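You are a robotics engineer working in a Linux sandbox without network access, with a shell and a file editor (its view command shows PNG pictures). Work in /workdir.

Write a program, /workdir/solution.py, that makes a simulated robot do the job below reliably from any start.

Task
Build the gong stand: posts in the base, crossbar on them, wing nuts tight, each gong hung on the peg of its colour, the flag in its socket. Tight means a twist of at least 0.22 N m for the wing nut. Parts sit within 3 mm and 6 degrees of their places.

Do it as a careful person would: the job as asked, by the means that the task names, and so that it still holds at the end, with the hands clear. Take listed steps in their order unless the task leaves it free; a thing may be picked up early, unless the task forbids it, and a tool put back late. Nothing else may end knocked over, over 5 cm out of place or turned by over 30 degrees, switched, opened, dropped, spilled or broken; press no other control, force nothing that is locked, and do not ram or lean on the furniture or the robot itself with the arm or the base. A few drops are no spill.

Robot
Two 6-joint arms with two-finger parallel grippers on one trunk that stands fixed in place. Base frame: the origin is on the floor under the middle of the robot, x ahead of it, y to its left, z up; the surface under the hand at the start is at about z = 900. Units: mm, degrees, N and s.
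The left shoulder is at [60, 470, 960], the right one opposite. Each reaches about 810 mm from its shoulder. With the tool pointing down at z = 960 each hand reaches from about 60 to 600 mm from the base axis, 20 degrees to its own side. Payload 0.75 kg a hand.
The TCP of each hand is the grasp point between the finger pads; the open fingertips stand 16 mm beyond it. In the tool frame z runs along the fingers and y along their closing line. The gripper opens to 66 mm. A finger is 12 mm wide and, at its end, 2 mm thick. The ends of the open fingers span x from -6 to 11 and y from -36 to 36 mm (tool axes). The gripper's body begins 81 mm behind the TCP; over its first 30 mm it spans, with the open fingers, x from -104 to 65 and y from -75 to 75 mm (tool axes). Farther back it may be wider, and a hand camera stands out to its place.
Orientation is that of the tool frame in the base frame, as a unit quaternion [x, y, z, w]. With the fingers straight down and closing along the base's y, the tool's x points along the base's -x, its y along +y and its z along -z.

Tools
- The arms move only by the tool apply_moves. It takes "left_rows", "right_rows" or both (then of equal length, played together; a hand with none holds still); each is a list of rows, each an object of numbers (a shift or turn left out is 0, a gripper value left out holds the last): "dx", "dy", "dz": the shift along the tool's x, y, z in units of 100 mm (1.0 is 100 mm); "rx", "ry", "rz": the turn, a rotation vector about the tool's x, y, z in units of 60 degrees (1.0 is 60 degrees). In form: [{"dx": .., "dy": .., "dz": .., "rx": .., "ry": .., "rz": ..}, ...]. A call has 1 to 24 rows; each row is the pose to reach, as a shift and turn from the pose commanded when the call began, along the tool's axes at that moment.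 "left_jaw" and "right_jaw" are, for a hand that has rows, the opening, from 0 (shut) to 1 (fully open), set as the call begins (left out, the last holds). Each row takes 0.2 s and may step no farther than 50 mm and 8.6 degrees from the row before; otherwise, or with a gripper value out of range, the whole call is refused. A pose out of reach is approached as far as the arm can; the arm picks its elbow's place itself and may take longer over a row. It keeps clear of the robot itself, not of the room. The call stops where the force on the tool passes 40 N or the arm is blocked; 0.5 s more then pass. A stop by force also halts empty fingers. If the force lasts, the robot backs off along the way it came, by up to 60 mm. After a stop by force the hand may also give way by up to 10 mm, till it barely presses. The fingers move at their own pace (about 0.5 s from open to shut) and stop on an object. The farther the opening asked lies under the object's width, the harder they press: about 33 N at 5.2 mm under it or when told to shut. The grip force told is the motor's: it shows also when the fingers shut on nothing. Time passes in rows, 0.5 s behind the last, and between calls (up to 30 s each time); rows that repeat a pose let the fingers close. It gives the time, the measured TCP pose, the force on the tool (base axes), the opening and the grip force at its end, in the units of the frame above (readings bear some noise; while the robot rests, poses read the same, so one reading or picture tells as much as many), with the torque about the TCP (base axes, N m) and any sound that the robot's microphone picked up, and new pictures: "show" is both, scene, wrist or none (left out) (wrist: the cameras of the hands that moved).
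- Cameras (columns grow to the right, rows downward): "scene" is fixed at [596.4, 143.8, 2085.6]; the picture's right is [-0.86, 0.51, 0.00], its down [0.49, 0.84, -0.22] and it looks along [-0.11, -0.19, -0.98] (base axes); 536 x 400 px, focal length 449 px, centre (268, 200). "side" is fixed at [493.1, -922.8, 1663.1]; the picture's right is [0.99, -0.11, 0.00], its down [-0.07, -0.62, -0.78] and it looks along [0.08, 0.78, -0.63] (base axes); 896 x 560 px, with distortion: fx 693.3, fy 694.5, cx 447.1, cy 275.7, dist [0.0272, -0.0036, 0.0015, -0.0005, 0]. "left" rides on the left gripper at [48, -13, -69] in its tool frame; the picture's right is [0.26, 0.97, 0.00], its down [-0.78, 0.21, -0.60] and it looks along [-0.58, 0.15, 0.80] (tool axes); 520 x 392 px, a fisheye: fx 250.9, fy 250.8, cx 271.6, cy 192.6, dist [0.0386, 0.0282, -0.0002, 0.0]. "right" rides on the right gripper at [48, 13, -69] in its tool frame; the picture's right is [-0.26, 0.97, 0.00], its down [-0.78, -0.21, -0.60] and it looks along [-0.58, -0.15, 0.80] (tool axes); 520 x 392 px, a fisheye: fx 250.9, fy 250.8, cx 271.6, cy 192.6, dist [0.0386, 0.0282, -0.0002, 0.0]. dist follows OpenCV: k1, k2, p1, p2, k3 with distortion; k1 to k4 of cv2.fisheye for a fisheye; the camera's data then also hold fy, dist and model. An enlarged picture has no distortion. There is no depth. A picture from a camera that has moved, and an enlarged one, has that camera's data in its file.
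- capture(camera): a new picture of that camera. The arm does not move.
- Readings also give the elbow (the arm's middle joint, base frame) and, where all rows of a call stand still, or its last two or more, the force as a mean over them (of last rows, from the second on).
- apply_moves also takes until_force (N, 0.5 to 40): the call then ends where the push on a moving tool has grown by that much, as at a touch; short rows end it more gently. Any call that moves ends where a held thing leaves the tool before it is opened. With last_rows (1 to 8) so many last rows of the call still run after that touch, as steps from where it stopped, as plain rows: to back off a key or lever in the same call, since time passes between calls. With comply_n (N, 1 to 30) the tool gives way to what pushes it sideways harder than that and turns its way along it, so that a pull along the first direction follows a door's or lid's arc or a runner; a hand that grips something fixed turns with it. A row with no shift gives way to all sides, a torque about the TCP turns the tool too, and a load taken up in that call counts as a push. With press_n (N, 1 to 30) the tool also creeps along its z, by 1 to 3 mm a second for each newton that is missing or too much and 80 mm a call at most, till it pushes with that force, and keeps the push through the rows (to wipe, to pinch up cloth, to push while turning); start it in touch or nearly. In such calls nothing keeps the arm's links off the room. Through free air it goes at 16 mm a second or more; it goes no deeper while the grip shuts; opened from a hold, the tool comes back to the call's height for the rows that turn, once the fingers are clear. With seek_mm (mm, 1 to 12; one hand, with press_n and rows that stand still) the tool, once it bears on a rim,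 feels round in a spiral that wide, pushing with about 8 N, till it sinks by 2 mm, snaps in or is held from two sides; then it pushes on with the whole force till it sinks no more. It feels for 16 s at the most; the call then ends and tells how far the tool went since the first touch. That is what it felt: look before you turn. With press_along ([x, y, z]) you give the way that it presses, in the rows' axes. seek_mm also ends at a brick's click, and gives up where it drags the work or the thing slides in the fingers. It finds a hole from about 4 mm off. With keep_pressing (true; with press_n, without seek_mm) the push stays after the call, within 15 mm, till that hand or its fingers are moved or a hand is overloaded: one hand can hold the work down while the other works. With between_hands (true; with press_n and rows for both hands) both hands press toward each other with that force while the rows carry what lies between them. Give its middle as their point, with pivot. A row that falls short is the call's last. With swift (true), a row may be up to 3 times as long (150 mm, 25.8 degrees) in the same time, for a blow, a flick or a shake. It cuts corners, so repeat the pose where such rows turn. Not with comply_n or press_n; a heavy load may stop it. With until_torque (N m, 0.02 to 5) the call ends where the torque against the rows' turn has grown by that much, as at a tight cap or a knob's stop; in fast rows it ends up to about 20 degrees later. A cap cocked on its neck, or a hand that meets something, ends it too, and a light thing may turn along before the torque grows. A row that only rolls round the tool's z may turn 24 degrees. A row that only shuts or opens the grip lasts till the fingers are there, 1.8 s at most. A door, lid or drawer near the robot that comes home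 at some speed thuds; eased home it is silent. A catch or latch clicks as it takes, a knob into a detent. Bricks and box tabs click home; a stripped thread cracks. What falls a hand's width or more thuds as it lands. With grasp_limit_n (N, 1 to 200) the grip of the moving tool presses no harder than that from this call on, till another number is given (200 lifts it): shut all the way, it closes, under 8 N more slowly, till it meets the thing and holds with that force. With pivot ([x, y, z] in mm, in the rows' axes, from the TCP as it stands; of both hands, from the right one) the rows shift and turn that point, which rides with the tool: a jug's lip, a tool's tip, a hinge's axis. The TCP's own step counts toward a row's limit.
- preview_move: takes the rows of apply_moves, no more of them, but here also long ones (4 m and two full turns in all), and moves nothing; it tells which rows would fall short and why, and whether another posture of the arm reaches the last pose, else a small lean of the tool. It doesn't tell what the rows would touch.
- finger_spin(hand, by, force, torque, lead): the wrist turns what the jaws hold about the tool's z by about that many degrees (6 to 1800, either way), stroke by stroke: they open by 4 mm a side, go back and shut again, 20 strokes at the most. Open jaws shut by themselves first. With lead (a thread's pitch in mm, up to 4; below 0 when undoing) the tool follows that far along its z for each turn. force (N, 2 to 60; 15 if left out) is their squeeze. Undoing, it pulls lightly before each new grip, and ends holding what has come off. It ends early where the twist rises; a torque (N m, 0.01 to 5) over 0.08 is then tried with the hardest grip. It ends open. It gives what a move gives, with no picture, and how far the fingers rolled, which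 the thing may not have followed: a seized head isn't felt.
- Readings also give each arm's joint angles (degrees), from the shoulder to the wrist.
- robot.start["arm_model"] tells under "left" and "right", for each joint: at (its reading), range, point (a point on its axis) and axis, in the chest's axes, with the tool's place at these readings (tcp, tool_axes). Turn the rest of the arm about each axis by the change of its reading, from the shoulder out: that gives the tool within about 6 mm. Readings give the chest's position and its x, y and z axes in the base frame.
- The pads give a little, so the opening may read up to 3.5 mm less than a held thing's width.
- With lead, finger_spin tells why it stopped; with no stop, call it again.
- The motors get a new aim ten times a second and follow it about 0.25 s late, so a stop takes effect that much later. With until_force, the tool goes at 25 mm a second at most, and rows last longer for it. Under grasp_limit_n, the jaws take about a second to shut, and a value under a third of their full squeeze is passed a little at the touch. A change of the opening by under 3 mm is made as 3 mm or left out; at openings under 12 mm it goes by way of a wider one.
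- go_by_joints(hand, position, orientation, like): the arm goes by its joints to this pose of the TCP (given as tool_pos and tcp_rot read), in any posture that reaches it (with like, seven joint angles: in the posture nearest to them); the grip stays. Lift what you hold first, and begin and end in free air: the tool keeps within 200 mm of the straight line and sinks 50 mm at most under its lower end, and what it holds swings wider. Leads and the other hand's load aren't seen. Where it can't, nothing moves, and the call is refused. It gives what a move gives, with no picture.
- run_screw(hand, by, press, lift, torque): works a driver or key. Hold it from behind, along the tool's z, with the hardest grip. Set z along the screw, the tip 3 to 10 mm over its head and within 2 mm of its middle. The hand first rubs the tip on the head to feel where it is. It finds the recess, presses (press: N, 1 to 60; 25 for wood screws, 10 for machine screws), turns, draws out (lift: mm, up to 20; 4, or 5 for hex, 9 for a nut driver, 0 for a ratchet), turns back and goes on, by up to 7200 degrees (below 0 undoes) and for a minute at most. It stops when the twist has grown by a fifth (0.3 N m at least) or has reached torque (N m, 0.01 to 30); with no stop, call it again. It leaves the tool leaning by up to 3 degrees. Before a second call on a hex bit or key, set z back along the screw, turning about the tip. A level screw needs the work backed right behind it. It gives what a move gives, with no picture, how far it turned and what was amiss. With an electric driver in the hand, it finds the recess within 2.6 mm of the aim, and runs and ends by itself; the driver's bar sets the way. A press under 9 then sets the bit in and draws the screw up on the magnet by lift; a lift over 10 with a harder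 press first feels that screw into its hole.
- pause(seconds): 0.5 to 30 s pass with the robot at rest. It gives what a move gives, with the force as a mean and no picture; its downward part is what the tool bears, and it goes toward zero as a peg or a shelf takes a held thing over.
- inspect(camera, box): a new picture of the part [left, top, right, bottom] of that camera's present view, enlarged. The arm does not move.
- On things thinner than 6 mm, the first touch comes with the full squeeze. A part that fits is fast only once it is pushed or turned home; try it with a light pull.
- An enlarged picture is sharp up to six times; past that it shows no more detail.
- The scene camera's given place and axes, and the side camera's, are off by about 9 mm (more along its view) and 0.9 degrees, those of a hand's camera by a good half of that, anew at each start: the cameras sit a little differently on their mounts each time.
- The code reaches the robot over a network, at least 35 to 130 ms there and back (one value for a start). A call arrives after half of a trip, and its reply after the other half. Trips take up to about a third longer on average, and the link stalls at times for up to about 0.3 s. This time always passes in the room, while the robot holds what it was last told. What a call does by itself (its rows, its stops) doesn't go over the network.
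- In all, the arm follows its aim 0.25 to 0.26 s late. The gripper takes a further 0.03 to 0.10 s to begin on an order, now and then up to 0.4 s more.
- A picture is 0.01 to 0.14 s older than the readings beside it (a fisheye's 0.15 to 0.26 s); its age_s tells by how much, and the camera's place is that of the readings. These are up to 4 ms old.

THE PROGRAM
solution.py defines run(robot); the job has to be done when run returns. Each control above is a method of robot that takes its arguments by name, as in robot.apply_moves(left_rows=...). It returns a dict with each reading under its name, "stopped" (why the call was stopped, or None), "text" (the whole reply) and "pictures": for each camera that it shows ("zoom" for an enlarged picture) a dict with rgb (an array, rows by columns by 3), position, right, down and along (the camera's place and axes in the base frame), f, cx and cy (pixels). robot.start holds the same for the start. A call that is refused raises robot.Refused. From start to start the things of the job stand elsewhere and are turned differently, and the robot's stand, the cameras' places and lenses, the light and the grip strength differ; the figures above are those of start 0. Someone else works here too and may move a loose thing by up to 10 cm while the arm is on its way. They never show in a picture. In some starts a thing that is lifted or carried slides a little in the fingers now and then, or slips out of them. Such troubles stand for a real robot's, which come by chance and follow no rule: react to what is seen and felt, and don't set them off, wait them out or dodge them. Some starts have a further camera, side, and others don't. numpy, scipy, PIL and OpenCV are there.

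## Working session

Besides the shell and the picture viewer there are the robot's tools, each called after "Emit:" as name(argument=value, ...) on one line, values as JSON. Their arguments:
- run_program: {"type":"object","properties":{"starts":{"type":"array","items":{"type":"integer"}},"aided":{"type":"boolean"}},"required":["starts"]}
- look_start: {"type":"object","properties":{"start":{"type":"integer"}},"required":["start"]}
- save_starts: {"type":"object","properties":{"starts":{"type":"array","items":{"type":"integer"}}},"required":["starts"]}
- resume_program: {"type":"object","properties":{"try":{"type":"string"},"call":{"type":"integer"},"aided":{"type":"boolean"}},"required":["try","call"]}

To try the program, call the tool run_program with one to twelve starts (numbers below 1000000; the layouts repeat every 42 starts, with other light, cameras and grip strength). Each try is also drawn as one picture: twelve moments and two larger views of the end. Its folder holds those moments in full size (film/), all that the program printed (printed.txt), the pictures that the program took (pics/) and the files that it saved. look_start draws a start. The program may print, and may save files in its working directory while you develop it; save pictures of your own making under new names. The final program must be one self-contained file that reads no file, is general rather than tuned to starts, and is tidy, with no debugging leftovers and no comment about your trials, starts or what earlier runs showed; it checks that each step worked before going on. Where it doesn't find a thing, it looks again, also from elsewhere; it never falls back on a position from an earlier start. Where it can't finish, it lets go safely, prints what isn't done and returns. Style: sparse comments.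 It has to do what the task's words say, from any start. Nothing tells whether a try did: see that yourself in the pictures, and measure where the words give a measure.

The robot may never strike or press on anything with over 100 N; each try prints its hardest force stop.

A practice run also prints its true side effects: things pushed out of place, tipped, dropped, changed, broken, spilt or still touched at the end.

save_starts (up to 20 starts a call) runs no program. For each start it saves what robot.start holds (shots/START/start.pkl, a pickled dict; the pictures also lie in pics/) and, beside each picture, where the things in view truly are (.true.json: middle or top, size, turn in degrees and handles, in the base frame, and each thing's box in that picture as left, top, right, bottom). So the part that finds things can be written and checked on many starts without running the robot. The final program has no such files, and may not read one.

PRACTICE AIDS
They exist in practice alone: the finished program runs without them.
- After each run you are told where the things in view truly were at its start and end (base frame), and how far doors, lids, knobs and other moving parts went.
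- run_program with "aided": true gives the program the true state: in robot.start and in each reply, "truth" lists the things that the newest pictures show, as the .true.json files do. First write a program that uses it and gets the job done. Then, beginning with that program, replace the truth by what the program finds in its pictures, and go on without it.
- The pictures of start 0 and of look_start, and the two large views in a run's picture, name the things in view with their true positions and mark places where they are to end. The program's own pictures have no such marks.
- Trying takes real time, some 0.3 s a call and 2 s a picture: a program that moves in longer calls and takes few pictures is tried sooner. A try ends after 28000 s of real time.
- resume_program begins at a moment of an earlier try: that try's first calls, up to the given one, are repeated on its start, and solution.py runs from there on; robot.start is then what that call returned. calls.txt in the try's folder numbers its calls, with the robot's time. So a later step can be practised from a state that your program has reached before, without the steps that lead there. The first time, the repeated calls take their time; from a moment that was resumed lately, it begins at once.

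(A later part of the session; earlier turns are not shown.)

```bash
cd /workdir/src; cat s00_geom.py s10_shape.py s15_parts.py
```

```text
"""Builds the gong stand with two soft arms, guided by edge models fitted to the pictures."""
import collections
import copy
import functools
import itertools

import cv2
import numpy as np
from scipy.optimize import linear_sum_assignment
from scipy.spatial import ConvexHull
from scipy.spatial.transform import Rotation

X, Y, Z = np.eye(3)
RNG = np.random.default_rng(0)


class Trouble(Exception):
    pass


class Lost(Trouble):
    def __init__(self, thing):
        super().__init__("the %s is not where it was thought to be" % thing.name)
        self.thing = thing


class Slipped(Trouble):
    def __init__(self, arm):
        super().__init__("the %s slipped from the %s hand" % (arm.held.name, arm.name))
        self.arm = arm


# ---------------------------------------------------------------- geometry

def unit(v):
    v = np.asarray(v, float)
    return v / np.maximum(np.linalg.norm(v, axis=-1, keepdims=True), 1e-9)


def norm(v):
    return float(np.linalg.norm(v))


def rot(axis, degrees=1.0):
    return cv2.Rodrigues(np.radians(degrees) * np.asarray(axis, float))[0]


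def rotvec(R):
    return Rotation.from_matrix(R).as_rotvec(degrees=True)


def pose(p=(0, 0, 0), R=None):
    T = np.eye(4)
    T[:3, 3] = p
    if R is not None:
        T[:3, :3] = R
    return T


def flat_pose(x, y, z, yaw):
    return pose((x, y, z), rot(Z, yaw))


def inv(T):
    return pose(-T[:3, :3].T @ T[:3, 3], T[:3, :3].T)


def at(T, points):
    return np.asarray(points, float) @ T[:3, :3].T + T[:3, 3]


def shifted(T, shift):
    return pose(T[:3, 3] + shift, T[:3, :3])


def twist(d, pivot):
    """The rigid move that shifts the pivot by d[:3] and turns about it by d[3:] degrees."""
    R = rot(d[3:])
    return pose(pivot + d[:3] - R @ pivot, R)


def untwist(T, pivot):
    return np.r_[at(T, pivot) - pivot, rotvec(T[:3, :3])]


def between(A, B, share):
    return twist(share * untwist(B @ inv(A), A[:3, 3]), A[:3, 3]) @ A


def yaw_of(v):
    return float(np.degrees(np.arctan2(v[1], v[0])))


def angle(a, b):
    return float(np.degrees(np.arccos(np.clip(unit(a) @ unit(b), -1, 1))))


def frame(z, y):
    z = unit(z)
    x = unit(np.cross(y, z))
    return np.c_[x, np.cross(z, x), z]


def skew(v):
    return np.array([[0, -v[2], v[1]], [v[2], 0, -v[0]], [-v[1], v[0], 0]])


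def box_points(*sides):
    return np.array(list(itertools.product(*sides)), float)


def half_spaces(points):
    return np.unique(ConvexHull(points).equations.round(4), axis=0)


# ---------------------------------------------------------------- shapes

class Shape:
    """Edge samples (point, tangent, two face normals, length, shade), round flanks and convex solids.

    Shade -1 marks the outline of a dark part, +1 the rim of a dark hole.
    """

    def __init__(self):
        self.edges, self.flanks, self.hulls, self.solids, self.bounds = np.zeros((0, 14)), [], [], [], []

    def edge(self, a, b, n1, n2, shade=0, trim=0.0):
        length = norm(b - a) - 2 * trim
        count = max(2, round(length / (2 if length < 40 else 4)))
        way = unit(b - a)
        rows = [np.r_[a + way * (trim + (i + .5) * length / count), way, n1, n2, length / count, shade]
                for i in range(count)]
        self.edges = np.vstack([self.edges, rows])

    def solid(self, points):
        self.hulls.append(np.array(points, float))
        self.solids.append(half_spaces(points))
        centre = np.mean(points, 0)
        self.bounds.append((centre, np.linalg.norm(points - centre, axis=1).max()))

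    def prism(self, outline, z0, z1, T=np.eye(4), shade=0, trim=.5, skip=(), sharp=True, solid=True):
        R, n = T[:3, :3], len(outline)
        low, top = (at(T, [(x, y, z) for x, y in outline]) for z in (z0, z1))
        out = [unit(np.cross(low[(i + 1) % n] - low[i], R @ Z)) for i in range(n)]
        for i in range(n):
            if i in skip:
                continue
            self.edge(top[i], top[(i + 1) % n], out[i], R @ Z, shade, trim)
            self.edge(low[i], low[(i + 1) % n], out[i], -R @ Z, shade, trim)
            if sharp and (i - 1) % n not in skip and out[i] @ out[i - 1] < .8:
                self.edge(low[i], top[i], out[i], out[i - 1], shade)
        if solid:
            self.solid(np.r_[low, top])

    def block(self, sx, sy, z0, z1, x=0.0, **how):
        outline = [(x - sx / 2, -sy / 2), (x + sx / 2, -sy / 2), (x + sx / 2, sy / 2), (x - sx / 2, sy / 2)]
        self.prism(outline, z0, z1, **how)

    def square_hole(self, side, centre):
        for k in range(4):
            out, way = rot(Z, 90 * k) @ X, rot(Z, 90 * k) @ Y
            self.edge(centre + (out - way) * side / 2, centre + (out + way) * side / 2, Z, Z, 1, .5)

    def ring(self, radius, z, T, slopes, shade=0):
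        """A circle round T's z axis; slopes are the two faces' normals as (radial, axial)."""
        count = int(np.clip(radius * 4, 12, 28))
        for k in range(count):
            R = T[:3, :3] @ rot(Z, 360 * k / count)
            n1, n2 = (R @ unit((r, 0, a)) for r, a in slopes)
            row = np.r_[T[:3, 3] + R @ (radius, 0, z), R @ Y, n1, n2, 2 * np.pi * radius / count, shade]
            self.edges = np.vstack([self.edges, row])

    def round_hole(self, radius, z, T=np.eye(4), facing=1, shade=1):
        self.ring(radius, z, T, [(0, facing)] * 2, shade)

    def lathe(self, profile, T=np.eye(4), foot=True, top=True):
        slopes = [(0, -1)] + [(b[1] - a[1], a[0] - b[0]) for a, b in zip(profile, profile[1:])] + [(0, 1)]
        for i, (r, z) in enumerate(profile):
            if (i or foot) and (i < len(profile) - 1 or top):
                self.ring(r, z, T, slopes[i:i + 2])
        for a, b in zip(profile, profile[1:]):
            if b[1] - a[1] > 1.5:
                self.flanks.append((T, a, b))
        turn = np.arange(10) * np.pi / 5
        self.solid(at(T, [(r * np.cos(t), r * np.sin(t), z) for r, z in profile for t in turn]))

    def seen_from(self, eye):
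        """Rows of point, tangent, length and the sign of the step in brightness to the tangent's side."""
        e = self.edges
        look = unit(eye - e[:, :3])
        f1, f2 = (e[:, 6:9] * look).sum(1), (e[:, 9:12] * look).sum(1)
        side = np.sign((np.cross(e[:, 3:6], look) * (e[:, 6:9] + e[:, 9:12])).sum(1))
        sign = np.where(e[:, 13] > 0, 1, np.where((e[:, 13] < 0) & (f1 * f2 < 0), side, 0))
        rows = [np.c_[e[:, :6], e[:, 12], sign][np.maximum(f1, f2) > .1]]
        for T, (r0, z0), (r1, z1) in self.flanks:
            local = at(inv(T), eye)
            lean = (r0 + (r1 - r0) * (local[2] - z0) / (z1 - z0)) / max(norm(local[:2]), 1e-6)
            if abs(lean) < .95:
                count = max(2, round((z1 - z0) / 2))
                for way in (-1, 1):
                    t = np.arctan2(local[1], local[0]) + way * np.arccos(lean)
                    a, b = at(T, [(r * np.cos(t), r * np.sin(t), z) for r, z in ((r0, z0), (r1, z1))])
                    points = a + (np.arange(count)[:, None] + .5) / count * (b - a)
                    rows.append(np.c_[points, np.tile(np.r_[unit(b - a), norm(b - a) / count, 0], (count, 1))])
        return np.vstack(rows)

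    def hides(self, eye, points, grow=-.35):
        hidden = np.zeros(len(points), bool)
        if not len(points):
            return hidden
        middle = points.mean(0)
        way, far = unit(middle - eye), norm(middle - eye)
        wide = np.linalg.norm(points - middle, axis=1).max()
        for planes, (centre, radius) in zip(self.solids, self.bounds):
            along = np.clip((centre - eye) @ way, 0, far)
            if norm(eye + along * way - centre) > radius + wide + 1:
                continue
            start = planes[:, :3] @ eye + planes[:, 3] - grow
            rate = (points - eye) @ planes[:, :3].T
            cut = -start / np.where(np.abs(rate) < 1e-9, 1e-9, rate)
            enter = np.where(rate < 0, cut, 0).max(1)
            hidden |= enter < np.minimum(np.where(rate >= 0, cut, 1).min(1), 1)
        return hidden


# ---------------------------------------------------------------- the parts

COLOURS = ("white", "yellow", "orange", "red", "green", "blue")
TINTS = np.array([(.95, .95, 1), (.9, .75, .2), (.95, .45, .15), (.75, .18, .2), (.25, .6, .35), (.2, .35, .8)])
GONG_WIDTH = dict(zip(COLOURS, (42, 38, 34, 30, 27, 24)))
PEGS = (-102, -55, -12, 28, 66, 103)
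GONG_SLOTS = [pose((x, y, 5)) for x in (-58, 0, 58) for y in (-38, 38)]
SPAN = 135
SHOULDER = 112
UPRIGHT = pose(R=rot(X, 90))


def base_shape():
    s = Shape()
    s.block(299.4, 79.6, 0, 7.4, shade=-1, trim=4, sharp=False)
    for x in (-SPAN, SPAN):
        s.block(27.4, 27.4, 7.4, 33.8, x, trim=2)
        s.square_hole(16.7, np.array([x, 0, 34]))
    return s


def bar_shape():
    s = Shape()
    s.block(299.6, 17.8, 0, 13.7, shade=-1, trim=2)
    for x in (-SPAN, SPAN):
        s.round_hole(3.6, 14, pose((x, 0, 0)))
        s.round_hole(3.6, 0, pose((x, 0, 0)), -1)
    s.lathe([(7.9, 14), (7.9, 27.3)])
    s.round_hole(4.4, 27.3)
    for x in PEGS:
        T = pose((x, -9, 7), rot(X, 90))
        s.lathe([(6.5, 0), (6.5, 11)], T)
        s.lathe([(2.5, 11), (2.5, 20.5)], T, foot=False, top=False)
        s.lathe([(4, 21), (1.5, 26)], T)
    return s


def post_shape():
    s = Shape()
    s.block(16, 16, 2, 112)
    s.lathe([(3, 112), (3, 137), (2, 138)])
    return s


def gong_shape(colour):
    s, w = Shape(), GONG_WIDTH[colour] / 2
    top = 2 * w + 33
    s.prism([(-w, 0), (w, 0), (w, 2 * w), (9.9, 2 * w), (9.9, top), (-9.9, top), (-9.9, 2 * w), (-w, 2 * w)],
            -2, 2, UPRIGHT, trim=1.5, sharp=False, solid=False)
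    s.solid(box_points((-w, w), (-2, 2), (0, 2 * w)))
    s.solid(box_points((-10, 10), (-2, 2), (0, top)))
    for face in (-1, 1):
        s.round_hole(5.75, 2 * face, pose((0, 0, top - 17), rot(X, 90)), face, 0)
    return s


def nut_shape():
    s = Shape()
    s.lathe([(8.5, .2), (8.5, 11.8)])
    s.round_hole(3.3, 11.4)
    s.round_hole(3.3, .6, facing=-1)
    for turn in (0, 180):
        s.prism([(8, 2.9), (15.8, 8.1), (17.8, 20.6), (12.5, 22.7), (8, 12.5)], -1.95, 1.95,
                pose(R=rot(Z, turn)) @ UPRIGHT, trim=1, skip=(4,), sharp=False)
    return s


def flag_shape():
    s = Shape()
    s.lathe([(2.5, 0), (4, 2), (4, 14)], top=False)
    s.lathe([(6, 14), (6, 40.2), (2, 44)], top=False)
    s.lathe([(2, 44), (2, 75)], foot=False)
    s.prism([(2, 50), (36.2, 62), (2, 74.4)], -.75, .75, UPRIGHT, skip=(2,), sharp=False)
    return s


def holder_shape(sx, sy, sz):
    s = Shape()
    s.block(sx, sy, 0, sz, trim=6, sharp=False)
    return s


def finger_shape(side):
    s, flip = Shape(), np.array([1, side, 1])
    s.edge(flip * (9.4, 0, 16), flip * (-.3, 0, 16), -side * Y, Z, -1, .7)
    s.edge(flip * (-.3, 0, 16), flip * (-22.9, 6.1, -48), -side * Y, -X, -1, 1)
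    s.edge(flip * (9.4, 2.6, 16), flip * (17.8, 19.85, -25), flip * (1, -.5, 0), flip * (0, 1, .5), -1, 1)
    s.solid(flip * [(9.4, 0, 16), (-.3, 0, 16), (9.4, 2.6, 16), (-.3, 2.6, 16), (21, 26, -40), (21, 5, -40),
                    (-27, 7, -60), (-27, 33, -60)])
    s.solid(flip * [(21, 5, -37), (21, 28, -37), (31, 5, -43), (31, 30, -43), (35, 6, -58), (35, 33, -58),
                    (-27, 7, -60), (-27, 33, -60), (-27, 7, -81), (-27, 33, -81), (35, 7, -81), (35, 33, -81)])
    return s


FINGERS = {side: finger_shape(side) for side in (-1, 1)}


def fingers_at(T, width):
    return [(shape, T @ pose((0, side * width / 2, 0))) for side, shape in FINGERS.items()]
```

```bash
cd /workdir/src; cat s20_view.py s25_space.py s30_chain.py s35_world.py
```

```text
# ---------------------------------------------------------------- pictures and fitting

class View:
    """A picture and the pose of its camera."""

    def __init__(self, picture, T=None):
        self.rgb = np.ascontiguousarray(picture["rgb"], np.uint8)
        self.height, self.width = self.rgb.shape[:2]
        self.focal = np.array([picture["f"], picture.get("fy", picture["f"])])
        self.centre = np.array([picture["cx"], picture["cy"]]) - .5
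        self.dist = picture["dist"] if picture.get("model") == "fisheye" else None
        axes = np.c_[picture["right"], picture["down"], picture["along"]]
        self.told = pose(picture["position"], Rotation.from_matrix(axes).as_matrix())
        self.T = self.told if T is None else T
        self.image = cv2.GaussianBlur(self.rgb.astype(np.float32), (0, 0), .7)
        self.maps = {}

    def shrunk(self, k):
        if k == 1:
            return self
        small = copy.copy(self)
        small.width, small.height, small.maps = self.width // k, self.height // k, {}
        small.focal, small.centre = self.focal / k, (self.centre + .5) / k - .5
        whole = self.rgb[:small.height * k, :small.width * k].astype(np.float32)
        small.image = cv2.GaussianBlur(cv2.resize(whole, (small.width, small.height), interpolation=cv2.INTER_AREA),
                                       (0, 0), .6)
        return small

    def scale(self, point):
        """Pixels to the millimetre there."""
        p = at(inv(self.T), point)
        return self.focal[0] / max(p[2] if self.dist is None else norm(p), 20)

    def pixels(self, points):
        p = at(inv(self.T), points)
        if self.dist is None:
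            return p[..., :2] / np.maximum(p[..., 2:], 1e-3) * self.focal + self.centre
        r = np.maximum(np.linalg.norm(p[..., :2], axis=-1, keepdims=True), 1e-9)
        t = np.arctan2(r, p[..., 2:])
        bent = t * (1 + sum(k * t ** (2 * i + 2) for i, k in enumerate(self.dist)))
        return p[..., :2] / r * bent * self.focal + self.centre

    def inside(self, uv, margin=3):
        ok = (uv >= margin).all(-1) & (uv < (self.width - 1 - margin, self.height - 1 - margin)).all(-1)
        return ok if self.dist is None else ok & (np.linalg.norm((uv - self.centre) / self.focal, axis=-1) < 1.08)

    def sample(self, uv, image=None):
        grid = uv.reshape(len(uv), -1, 2).astype(np.float32)
        image = self.image if image is None else image
        out = cv2.remap(image, grid[..., 0], grid[..., 1], cv2.INTER_LINEAR, borderMode=cv2.BORDER_REPLICATE)
        return out.reshape(*uv.shape[:-1], -1)

    def edge_maps(self, slack):
        """Edge strength by direction (16 signed, then 8 unsigned), spread over slack pixels."""
        if 0 not in self.maps:
            gx, gy = (cv2.Sobel(self.image, cv2.CV_32F, *d, scale=1 / 8) for d in ((1, 0), (0, 1)))
            level = cv2.blur(self.image.mean(2), (5, 5)) + 40
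            whole = np.sqrt((gx ** 2 + gy ** 2).mean(2)) + 1e-3
            power = (whole / level) ** 2
            power = power / (power + .03 ** 2)
            signed, plain = [], []
            for k in range(8):
                along = gx * np.cos(k * np.pi / 8) + gy * np.sin(k * np.pi / 8)
                plain.append(power * ((along ** 2).mean(2) / whole ** 2) ** 4)
                signed.append(along.mean(2) > 0)
            self.maps[0] = np.array([m * s for m, s in zip(plain, signed)]
                                    + [m * ~s for m, s in zip(plain, signed)] + plain, np.float32)
        if slack not in self.maps:
            disc = cv2.getStructuringElement(cv2.MORPH_ELLIPSE, (slack // 2 * 2 + 1,) * 2)
            self.maps[slack] = np.array([cv2.GaussianBlur(cv2.dilate(m, disc), (0, 0), slack * .6)
                                         for m in self.maps[0]])
        return self.maps[slack]


class Outline:
    """The visible edge samples of placed shapes in a view, and how they shift with a twist about the pivot."""

    def __init__(self, view, placed, others, pivot):
        eye, rows = view.T[:3, 3], []
        for shape, T in placed:
            r = shape.seen_from(at(inv(T), eye))
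            rows.append(np.c_[at(T, r[:, :3]), r[:, 3:6] @ T[:3, :3].T, r[:, 6:]])
        self.keep = np.zeros(sum(map(len, rows)), bool)
        rows = np.vstack(rows)
        index = np.flatnonzero(view.inside(view.pixels(rows[:, :3])) & ((rows[:, :3] - eye) @ view.T[:3, 2] > 10))
        for shapes, grow in ((placed, -.35), (others, .3)):
            for shape, T in shapes:
                index = index[~shape.hides(at(inv(T), eye), at(inv(T), rows[index, :3]), grow)]
        self.keep[index] = True
        rows = rows[index]
        self.view, self.points, self.sign = view, rows[:, :3], rows[:, 7]
        self.uv = view.pixels(self.points)
        slide = np.stack([view.pixels(self.points + .05 * a) - self.uv for a in (X, Y, Z)], -1) / .05
        tangent = np.einsum("nij,nj->ni", slide, rows[:, 3:6])
        self.normal = unit(tangent)[:, ::-1] * (-1, 1)
        self.weight = np.minimum(np.linalg.norm(tangent, axis=1) * rows[:, 6] / 4, 1)
        arm = np.radians(self.points - pivot)
        self.jac = np.concatenate([slide, np.cross(arm[:, None], slide)], 2)

    def scores(self, twists, slack):
        maps = self.view.edge_maps(slack)
        pick = np.arange(0, len(self.uv), len(self.uv) // 350 + 1)
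        towards = self.normal[pick] * np.where(self.sign[pick] < 0, -1, 1)[:, None]
        way = np.round(np.arctan2(towards[:, 1], towards[:, 0]) * 8 / np.pi).astype(int) % 16
        way = np.where(self.sign[pick] == 0, 16 + way % 8, way)
        u, v = ((self.uv[pick, k] + .5).astype(np.float32) + (twists @ self.jac[pick, k].T).astype(np.float32)
                for k in (0, 1))
        u, v = np.clip(u, 0, self.view.width - 1).astype(int), np.clip(v, 0, self.view.height - 1).astype(int)
        return maps[way, v, u] @ self.weight[pick] / self.weight[pick].sum()

    def match(self, reach):
        """Per sample, the offset along its normal to the most likely edge, and that edge's strength."""
        steps = np.arange(-np.ceil(reach) - 2, np.ceil(reach) + 2.1, .5)
        line = self.uv[:, None] + steps[None, :, None] * self.normal[:, None]
        side = self.normal[:, None, ::-1] * (1, -1)
        values = sum(self.view.sample(line + k * side) for k in (-1, 0, 1)) / 3
        rise = values[:, 2:] - values[:, :-2]
        power = np.sqrt((rise ** 2).mean(2))
        contrast = (power / (values[:, 1:-1].mean(2) + 40))[:, 1:-1]
        right = (rise.mean(2) * self.sign[:, None] >= 0)[:, 1:-1]
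        before, here, after = power[:, :-2], power[:, 1:-1], power[:, 2:]
        offset = steps[2:-2] + .25 * (before - after) / np.minimum(before - 2 * here + after, -1e-6)
        peak = (here >= before) & (here > after) & right
        strength = np.where(peak, contrast ** 2 / (contrast ** 2 + .025 ** 2), 0)
        offset = np.where(peak, offset, 0)
        best = (strength * (contrast + .1) * np.exp(-.5 * (offset / (.6 * reach)) ** 2)).argmax(1)
        rows = np.arange(len(best))
        return offset[rows, best], strength[rows, best]


class Fit:
    """Moves placed shapes as one body, within a prior spread, till their edges lie on those in the view."""

    def __init__(self, view, placed, cov, pivot, others=()):
        self.placed, self.others, self.pivot = placed, others, pivot
        self.root = np.linalg.cholesky(cov + 1e-6 * np.eye(6))
        self.prior = np.linalg.inv(self.root @ self.root.T)
        self.d, self.quality, self.support, self.info = np.zeros(6), 0.0, 0.0, np.zeros((6, 6))
        line = self.outline(view, self.d)
        if len(line.uv) < 8:
            return
        doubt = np.sqrt(((line.jac @ self.root) ** 2).sum((1, 2)).mean())
        shrink = int(np.clip(min(doubt / 7, np.ptp(line.uv, axis=0).max() / 45), 1, 4))
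        small = view.shrunk(shrink)
        starts = [self.d] + (self.search(small) if doubt > 1.5 else [])
        best = max((self.refine(small, d) for d in starts), key=lambda result: result[0])
        if shrink > 1:
            best = self.refine(view, best[1])
        _, self.d, self.quality, self.support, self.info = best

    def outline(self, view, d):
        move = twist(d, self.pivot)
        return Outline(view, [(shape, move @ T) for shape, T in self.placed], self.others, self.pivot + d[:3])

    def search(self, view):
        line = self.outline(view, np.zeros(6))
        if len(line.uv) < 8:
            return []
        shift = line.jac @ self.root
        gains, axes = np.linalg.eigh(np.einsum("nij,nik->jk", shift, shift) / len(shift))
        gains = np.sqrt(np.maximum(gains, 1e-9))
        slack = next((s for s in (1, 2, 4) if np.prod(np.maximum(3 * gains / s, 1)) < 3000), 8)
        trials = np.r_[np.zeros((1, 6)), RNG.normal(size=(4000, 6))]
        while True:
            scores = line.scores(trials @ self.root.T, slack) - .004 * (trials ** 2).sum(1)
            order, best = np.argsort(-scores), []
            while len(order) and len(best) < (12 if slack > 1 else 3):
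                best.append(trials[order[0]])
                order = order[np.linalg.norm((trials[order] - best[-1]) @ axes * gains, axis=1) > 1.5 * slack]
            if slack == 1:
                return [self.root @ b for b in best]
            jitter = RNG.normal(size=(len(best), 200, 6)) * np.minimum(.7 * slack / gains, .7)
            trials = np.r_[best, (np.array(best)[:, None] + jitter @ axes.T).reshape(-1, 6)]
            slack //= 2

    def refine(self, view, d):
        for reach in (4, 3, 2.5, 2):
            line = self.outline(view, d)
            if len(line.uv) < 8:
                return -1.0, d, 0.0, 0.0, np.zeros((6, 6))
            offset, strength = line.match(reach)
            jac, step = np.einsum("ni,nij->nj", line.normal, line.jac), np.zeros(6)
            for _ in range(4):
                trust = line.weight * strength / (1 + ((offset - jac @ step) / (.4 * reach)) ** 2) ** 2
                info = (jac.T * trust) @ jac
                step = np.linalg.solve(info + self.prior, (jac.T * trust) @ offset - self.prior @ d)
            d = untwist(twist(step, self.pivot + d[:3]) @ twist(d, self.pivot), self.pivot)
        slack = max(.9, .25 * view.scale(self.pivot))
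        support = float((line.weight * strength) @ np.exp(-.5 * ((offset - jac @ step) / slack) ** 2))
        quality = support / line.weight.sum()
        return quality - .004 * d @ self.prior @ d, d, quality, support, info

    def measurement(self, view):
        """Rows and values of unit noise; edges err together, so only a few count as independent."""
        gain = min(10 / max(self.support, 1), .5) / (.3 + .2 * view.scale(self.pivot)) ** 2
        sizes, axes = np.linalg.eigh(self.info)
        sizes, axes = sizes[sizes > 1e-6], axes[:, sizes > 1e-6]
        return (axes * np.sqrt(gain * sizes)).T, axes.T @ (self.info + self.prior) @ self.d * np.sqrt(gain / sizes)
# ---------------------------------------------------------------- clearance

def box(x, y, z, T=np.eye(4)):
    low, high = np.array([x, y, z], float).T
    return T @ pose((low + high) / 2), (high - low) / 2


def skin(boxes, step):
    """Points on the faces of boxes."""
    points = []
    for T, half in boxes:
        grid = box_points(*(np.linspace(-h, h, int(np.ceil(2 * h / step)) + 1) for h in half))
        points.append(at(T, grid[(np.abs(grid) > half - 1e-6).any(1)]))
    return np.vstack(points)


def box_distance(local, half):
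    out = np.abs(local) - half
    return np.sqrt((np.maximum(out, 0) ** 2).sum(-1)) + np.minimum(out.max(-1), 0)


def placed_boxes(boxes, T):
    return [(T @ B, half) for B, half in boxes]


class Cloud:
    """Surface points, each with the room that it asks for, in bunches that speed up the test against boxes."""

    FAR = 15.0

    def __init__(self, points, radius):
        bunches, todo = [], [np.c_[points, np.broadcast_to(radius, len(points))]]
        while todo:
            p = todo.pop()
            if len(p) <= 24:
                bunches.append(np.resize(p, (24, 4)))
            else:
                todo += np.array_split(p[p[:, np.ptp(p[:, :3], axis=0).argmax()].argsort()], 2)
        self.bunches = np.array(bunches)
        self.centres = self.bunches[..., :3].mean(1)
        self.bounds = (np.linalg.norm(self.bunches[..., :3] - self.centres[:, None], axis=2)
                       + self.bunches[..., 3]).max(1)

    def gaps(self, poses, boxes):
        """The least gap to the boxes at each pose, up to FAR."""
        poses = np.reshape(poses, (-1, 4, 4))
        gaps = np.full(len(poses), self.FAR)
        if not boxes or not len(poses):
            return gaps
        halves = np.array([half for _, half in boxes])
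        local = np.linalg.inv(np.array([T for T, _ in boxes])) @ poses[:, None]
        middle = self.centres.mean(0)
        whole = (np.linalg.norm(self.centres - middle, axis=1) + self.bounds).max()
        m, b = np.nonzero(box_distance(local[..., :3, :3] @ middle + local[..., :3, 3], halves) < whole + self.FAR)
        R, t = local[m, b, :3, :3].swapaxes(1, 2), local[m, b, None, :3, 3]
        k, g = np.nonzero(box_distance(self.centres @ R + t, halves[b, None]) < self.bounds + self.FAR)
        near = box_distance(self.bunches[g, :, :3] @ R[k] + t[k], halves[b[k], None]) - self.bunches[g, :, 3]
        np.minimum.at(gaps, m[k], near.min(1))
        return gaps


HAND = [box((-30, 32), (-76, 76), (-100, -80)), box((-26, 26), (-28, 28), (-225, -100)),
        box((-23, 23), (-22, 22), (-14, 14), pose((-81, 0, -111), rot(Y, 25))),
        box((-62, -26), (-16, 16), (-140, -108)), box((32, 68), (-26, 26), (-94, -60))]
FOREARM = [box((-35, 35), (-35, 35), (-40, 310))]
FOREARM_CLOUD = Cloud(np.outer(np.arange(-20, 311, 22), Z), 48)
# Rows of z, least and most x, inner and outer y of a finger
FINGER = np.array([(16, -.3, 9.4, 0, 2.6), (-25, -14.8, 17.8, 3.8, 20), (-43, -21, 31, 5, 30),
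                   (-60, -27, 35, 6, 33), (-80, -27, 35, 7, 33)])
FINGER_LEVELS = np.array([16, 12.5, 9, 5, 1, -4, -10, -17, -25, -34, -43, -52, -61, -70, -80])


def finger_section(z):
    return [np.interp(-z, -FINGER[:, 0], FINGER[:, k]) for k in range(1, 5)]


def hand_boxes(width):
    boxes = list(HAND)
    for front, back in zip(FINGER_LEVELS[::2], FINGER_LEVELS[2::2]):
        x0, x1, _, outer = finger_section(.3 * front + .7 * back)
        y = width / 2 + np.array([finger_section(front)[2], outer])
        boxes += [box((x0, x1), y, (back, front)), box((x0, x1), -y[::-1], (back, front))]
    return boxes


@functools.lru_cache(None)
def hand_cloud(width):
    points = [skin(HAND, 13)]
    for z in FINGER_LEVELS:
        x0, x1, inner, outer = finger_section(z)
        for side in (-1, 1):
            points.append(box_points(np.linspace(x0, x1, 4 if z > -20 else 6),
                                     side * (width / 2 + np.linspace(inner, outer, 2 if z > 0 else 3)), [z]))
    points = np.vstack(points)
    return Cloud(points, np.interp(points[:, 2], (-80, -25, 12), (5, 2, 0)))
# ---------------------------------------------------------------- arm kinematics

def turns(axis, degrees):
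    c, s = np.cos(np.radians(degrees)), np.sin(np.radians(degrees))
    i, j = (axis + 1) % 3, (axis + 2) % 3
    R = np.zeros(np.shape(degrees) + (3, 3))
    R[..., axis, axis], R[..., i, i], R[..., j, j], R[..., j, i], R[..., i, j] = 1, c, c, s, -s
    return R


def tool_reading(reply, name):
    return pose(reply[name + "_tool_pos"], Rotation.from_quat(reply[name + "_tcp_rot"]).as_matrix())


class Chain:
    """Waist, shoulder, elbow and a spherical wrist, seen from the shoulder; all angles zero is straight up."""

    USED = [0, 1, 3, 4, 5, 6]

    def __init__(self, model):
        point, axis, read = (np.array(model[key], float)[self.USED] for key in ("point", "axis", "at"))
        self.shoulder = point[1]
        self.upper, self.fore, self.hand = (norm(b - a) for a, b in
                                            ((point[1], point[2]), (point[2], point[4]), (point[4], model["tcp"])))
        tool = pose(model["tcp"] - self.shoulder, Rotation.from_matrix(np.transpose(model["tool_axes"])).as_matrix())
        q = min(self.solve(tool)[0], key=lambda q: abs(abs(q[3]) - abs(read[3])))
        self.sign = np.sign((self.axes(q)[0] * axis).sum(1))
        self.zero = q - self.sign * read
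        self.low, self.high = np.sort(np.array(model["range"])[self.USED].T * self.sign + self.zero, 0)

    def links(self, q):
        """The elbow, the wrist, the forearm's axes and the tool's pose."""
        q = np.moveaxis(np.asarray(q, float), -1, 0)
        waist = turns(2, q[0])
        forearm = waist @ turns(1, q[1] + q[2])
        elbow = (waist @ turns(1, q[1]))[..., 2] * self.upper
        wrist = elbow + forearm[..., 2] * self.fore
        T = np.zeros(q.shape[1:] + (4, 4))
        T[..., :3, :3] = forearm @ turns(2, q[3]) @ turns(1, q[4]) @ turns(2, q[5])
        T[..., :3, 3], T[..., 3, 3] = wrist + T[..., :3, 2] * self.hand, 1
        return elbow, wrist, forearm, T

    def tool(self, q):
        return self.links(q)[3]

    def axes(self, q):
        elbow, wrist, forearm, T = self.links(q)
        return (np.array([Z, forearm[:, 1], forearm[:, 1], forearm[:, 2], forearm @ turns(2, q[3])[:, 1], T[:3, 2]]),
                np.array([0 * Z, 0 * Z, elbow, wrist, wrist, wrist]))

    def jacobian(self, q):
        """The tool's twist in its own axes for a degree of each joint."""
        (axes, points), T = self.axes(q), self.tool(q)
        return np.r_[T[:3, :3].T @ np.radians(np.cross(axes, T[:3, 3] - points)).T, T[:3, :3].T @ axes.T]

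    def solve(self, T):
        """Both wrist postures for each pose, and how many millimetres of reach are to spare."""
        wrist = T[..., :3, 3] - self.hand * T[..., :3, 2]
        far, a, b = np.linalg.norm(wrist, axis=-1), self.upper, self.fore
        bend = np.arccos(np.clip((far ** 2 - a * a - b * b) / (2 * a * b), -1, 1))
        lean = np.arccos(wrist[..., 2] / far) - np.arctan2(b * np.sin(bend), a + b * np.cos(bend))
        arm = np.degrees([np.arctan2(wrist[..., 1], wrist[..., 0]), lean, bend])
        M = np.swapaxes(turns(2, arm[0]) @ turns(1, arm[1] + arm[2]), -1, -2) @ T[..., :3, :3]
        both = [[*arm, *np.degrees([np.arctan2(s * M[..., 1, 2], s * M[..., 0, 2]),
                                    s * np.arccos(np.clip(M[..., 2, 2], -1, 1)),
                                    np.arctan2(s * M[..., 2, 1], -s * M[..., 2, 0])])] for s in (1, -1)]
        return np.moveaxis(np.array(both), (0, 1), (-2, -1)), a + b - far

    def nearest(self, T, like):
        both = like + (self.solve(T)[0] - like + 180) % 360 - 180
        return both[np.abs(both - like).sum(1).argmin()]
# ---------------------------------------------------------------- what is known of the world

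def carry(T, pivot):
    """Turns a twist in T's own axes into one in the world's axes about the pivot."""
    R = T[:3, :3]
    return np.block([[R, np.radians(skew(T[:3, 3] - pivot) @ R)], [0 * R, R]])


class Beliefs:
    """A Kalman filter over the errors of all frames: cameras, arms and things."""

    def __init__(self):
        self.frames, self.cov = [], np.zeros((0, 0))

    def effect(self, a, b, pivot):
        return a.effect(pivot) - (b.effect(pivot) if b else 0)

    def spread(self, a, b, pivot):
        H = self.effect(a, b, pivot)
        return H @ self.cov @ H.T

    def learn(self, a, b, pivot, rows, values, noise, gate=np.inf):
        """Takes in that rows times a's twist against b equals the values, unless that is too much of a surprise."""
        H = rows @ self.effect(a, b, pivot)
        link = self.cov @ H.T
        weigh = np.linalg.inv(H @ link + noise)
        if values @ weigh @ values > gate:
            return False
        self.cov = self.cov - link @ weigh @ link.T
        self.cov = (self.cov + self.cov.T) / 2
        errors = link @ weigh @ values
        for frame_ in self.frames:
            frame_.nudge(errors[frame_.slot])
        return True

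    def tell(self, a, b, W, sigmas):
        """Takes in that a lies at W against b, to within sigmas along and about W's axes."""
        rows = np.linalg.inv(carry(W, W[:3, 3]))
        self.learn(a, b, W[:3, 3], rows, rows @ untwist(W @ inv(a.W), W[:3, 3]), np.diag(np.square(sigmas)))


class Frame:
    def __init__(self, beliefs, T, sigmas, parent=None):
        self.beliefs, self.T, self.parent = beliefs, T, parent
        self.slot = slice(len(beliefs.cov), len(beliefs.cov) + 6)
        beliefs.cov = np.pad(beliefs.cov, (0, 6))
        beliefs.cov[self.slot, self.slot] = np.diag(np.square(sigmas))
        beliefs.frames.append(self)

    @property
    def W(self):
        return self.parent.W @ self.T if self.parent else self.T

    def own_effect(self, pivot):
        return carry(self.W, pivot)

    def effect(self, pivot):
        H = self.parent.effect(pivot) if self.parent else np.zeros((6, len(self.beliefs.cov)))
        H[:, self.slot] += self.own_effect(pivot)
        return H

    def nudge(self, d):
        self.T = self.T @ twist(d, 0 * Z)

    def fade(self, keep):
        self.beliefs.cov[self.slot] *= keep
        self.beliefs.cov[:, self.slot] *= keep

    def loosen(self, sigmas, about=None):
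        """Adds doubt along and about the axes of a world pose, or the frame's own."""
        about = self.W if about is None else about
        A = np.linalg.solve(carry(self.W, about[:3, 3]), carry(about, about[:3, 3]))
        self.beliefs.cov[self.slot, self.slot] += (A * np.square(sigmas)) @ A.T

    def attach(self, parent):
        W, A = self.W, np.eye(len(self.beliefs.cov))
        A[self.slot] = np.linalg.solve(carry(W, W[:3, 3]), self.beliefs.effect(self, parent, W[:3, 3]))
        self.beliefs.cov = A @ self.beliefs.cov @ A.T
        self.parent, self.T = parent, inv(parent.W) @ W if parent else W

    def put(self, W, sigmas, parent=None, about=None):
        self.parent, self.T = parent, inv(parent.W) @ W if parent else W
        self.fade(0)
        self.loosen(sigmas, about)

    def rides_on(self, other):
        return self is other or (self.parent is not None and self.parent.rides_on(other))


class Marker:
    """A pose that is fixed on a frame."""

    def __init__(self, on, T):
        self.W, self.effect = on.W @ T, on.effect


class Joints(Frame):
    """The pose that the joint readings give, with the errors of their zeros."""

    def __init__(self, beliefs, chain, parent):
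        super().__init__(beliefs, np.eye(4), (1, 1, 1, 2.5, 2.5, 2.5), parent)
        self.chain, self.read, self.offset = chain, np.zeros(6), np.zeros(6)

    def own_effect(self, pivot):
        return carry(self.W, pivot) @ self.chain.jacobian(self.read + self.offset)

    def nudge(self, d):
        self.offset = self.offset + d
        self.T = self.chain.tool(self.read + self.offset)
```

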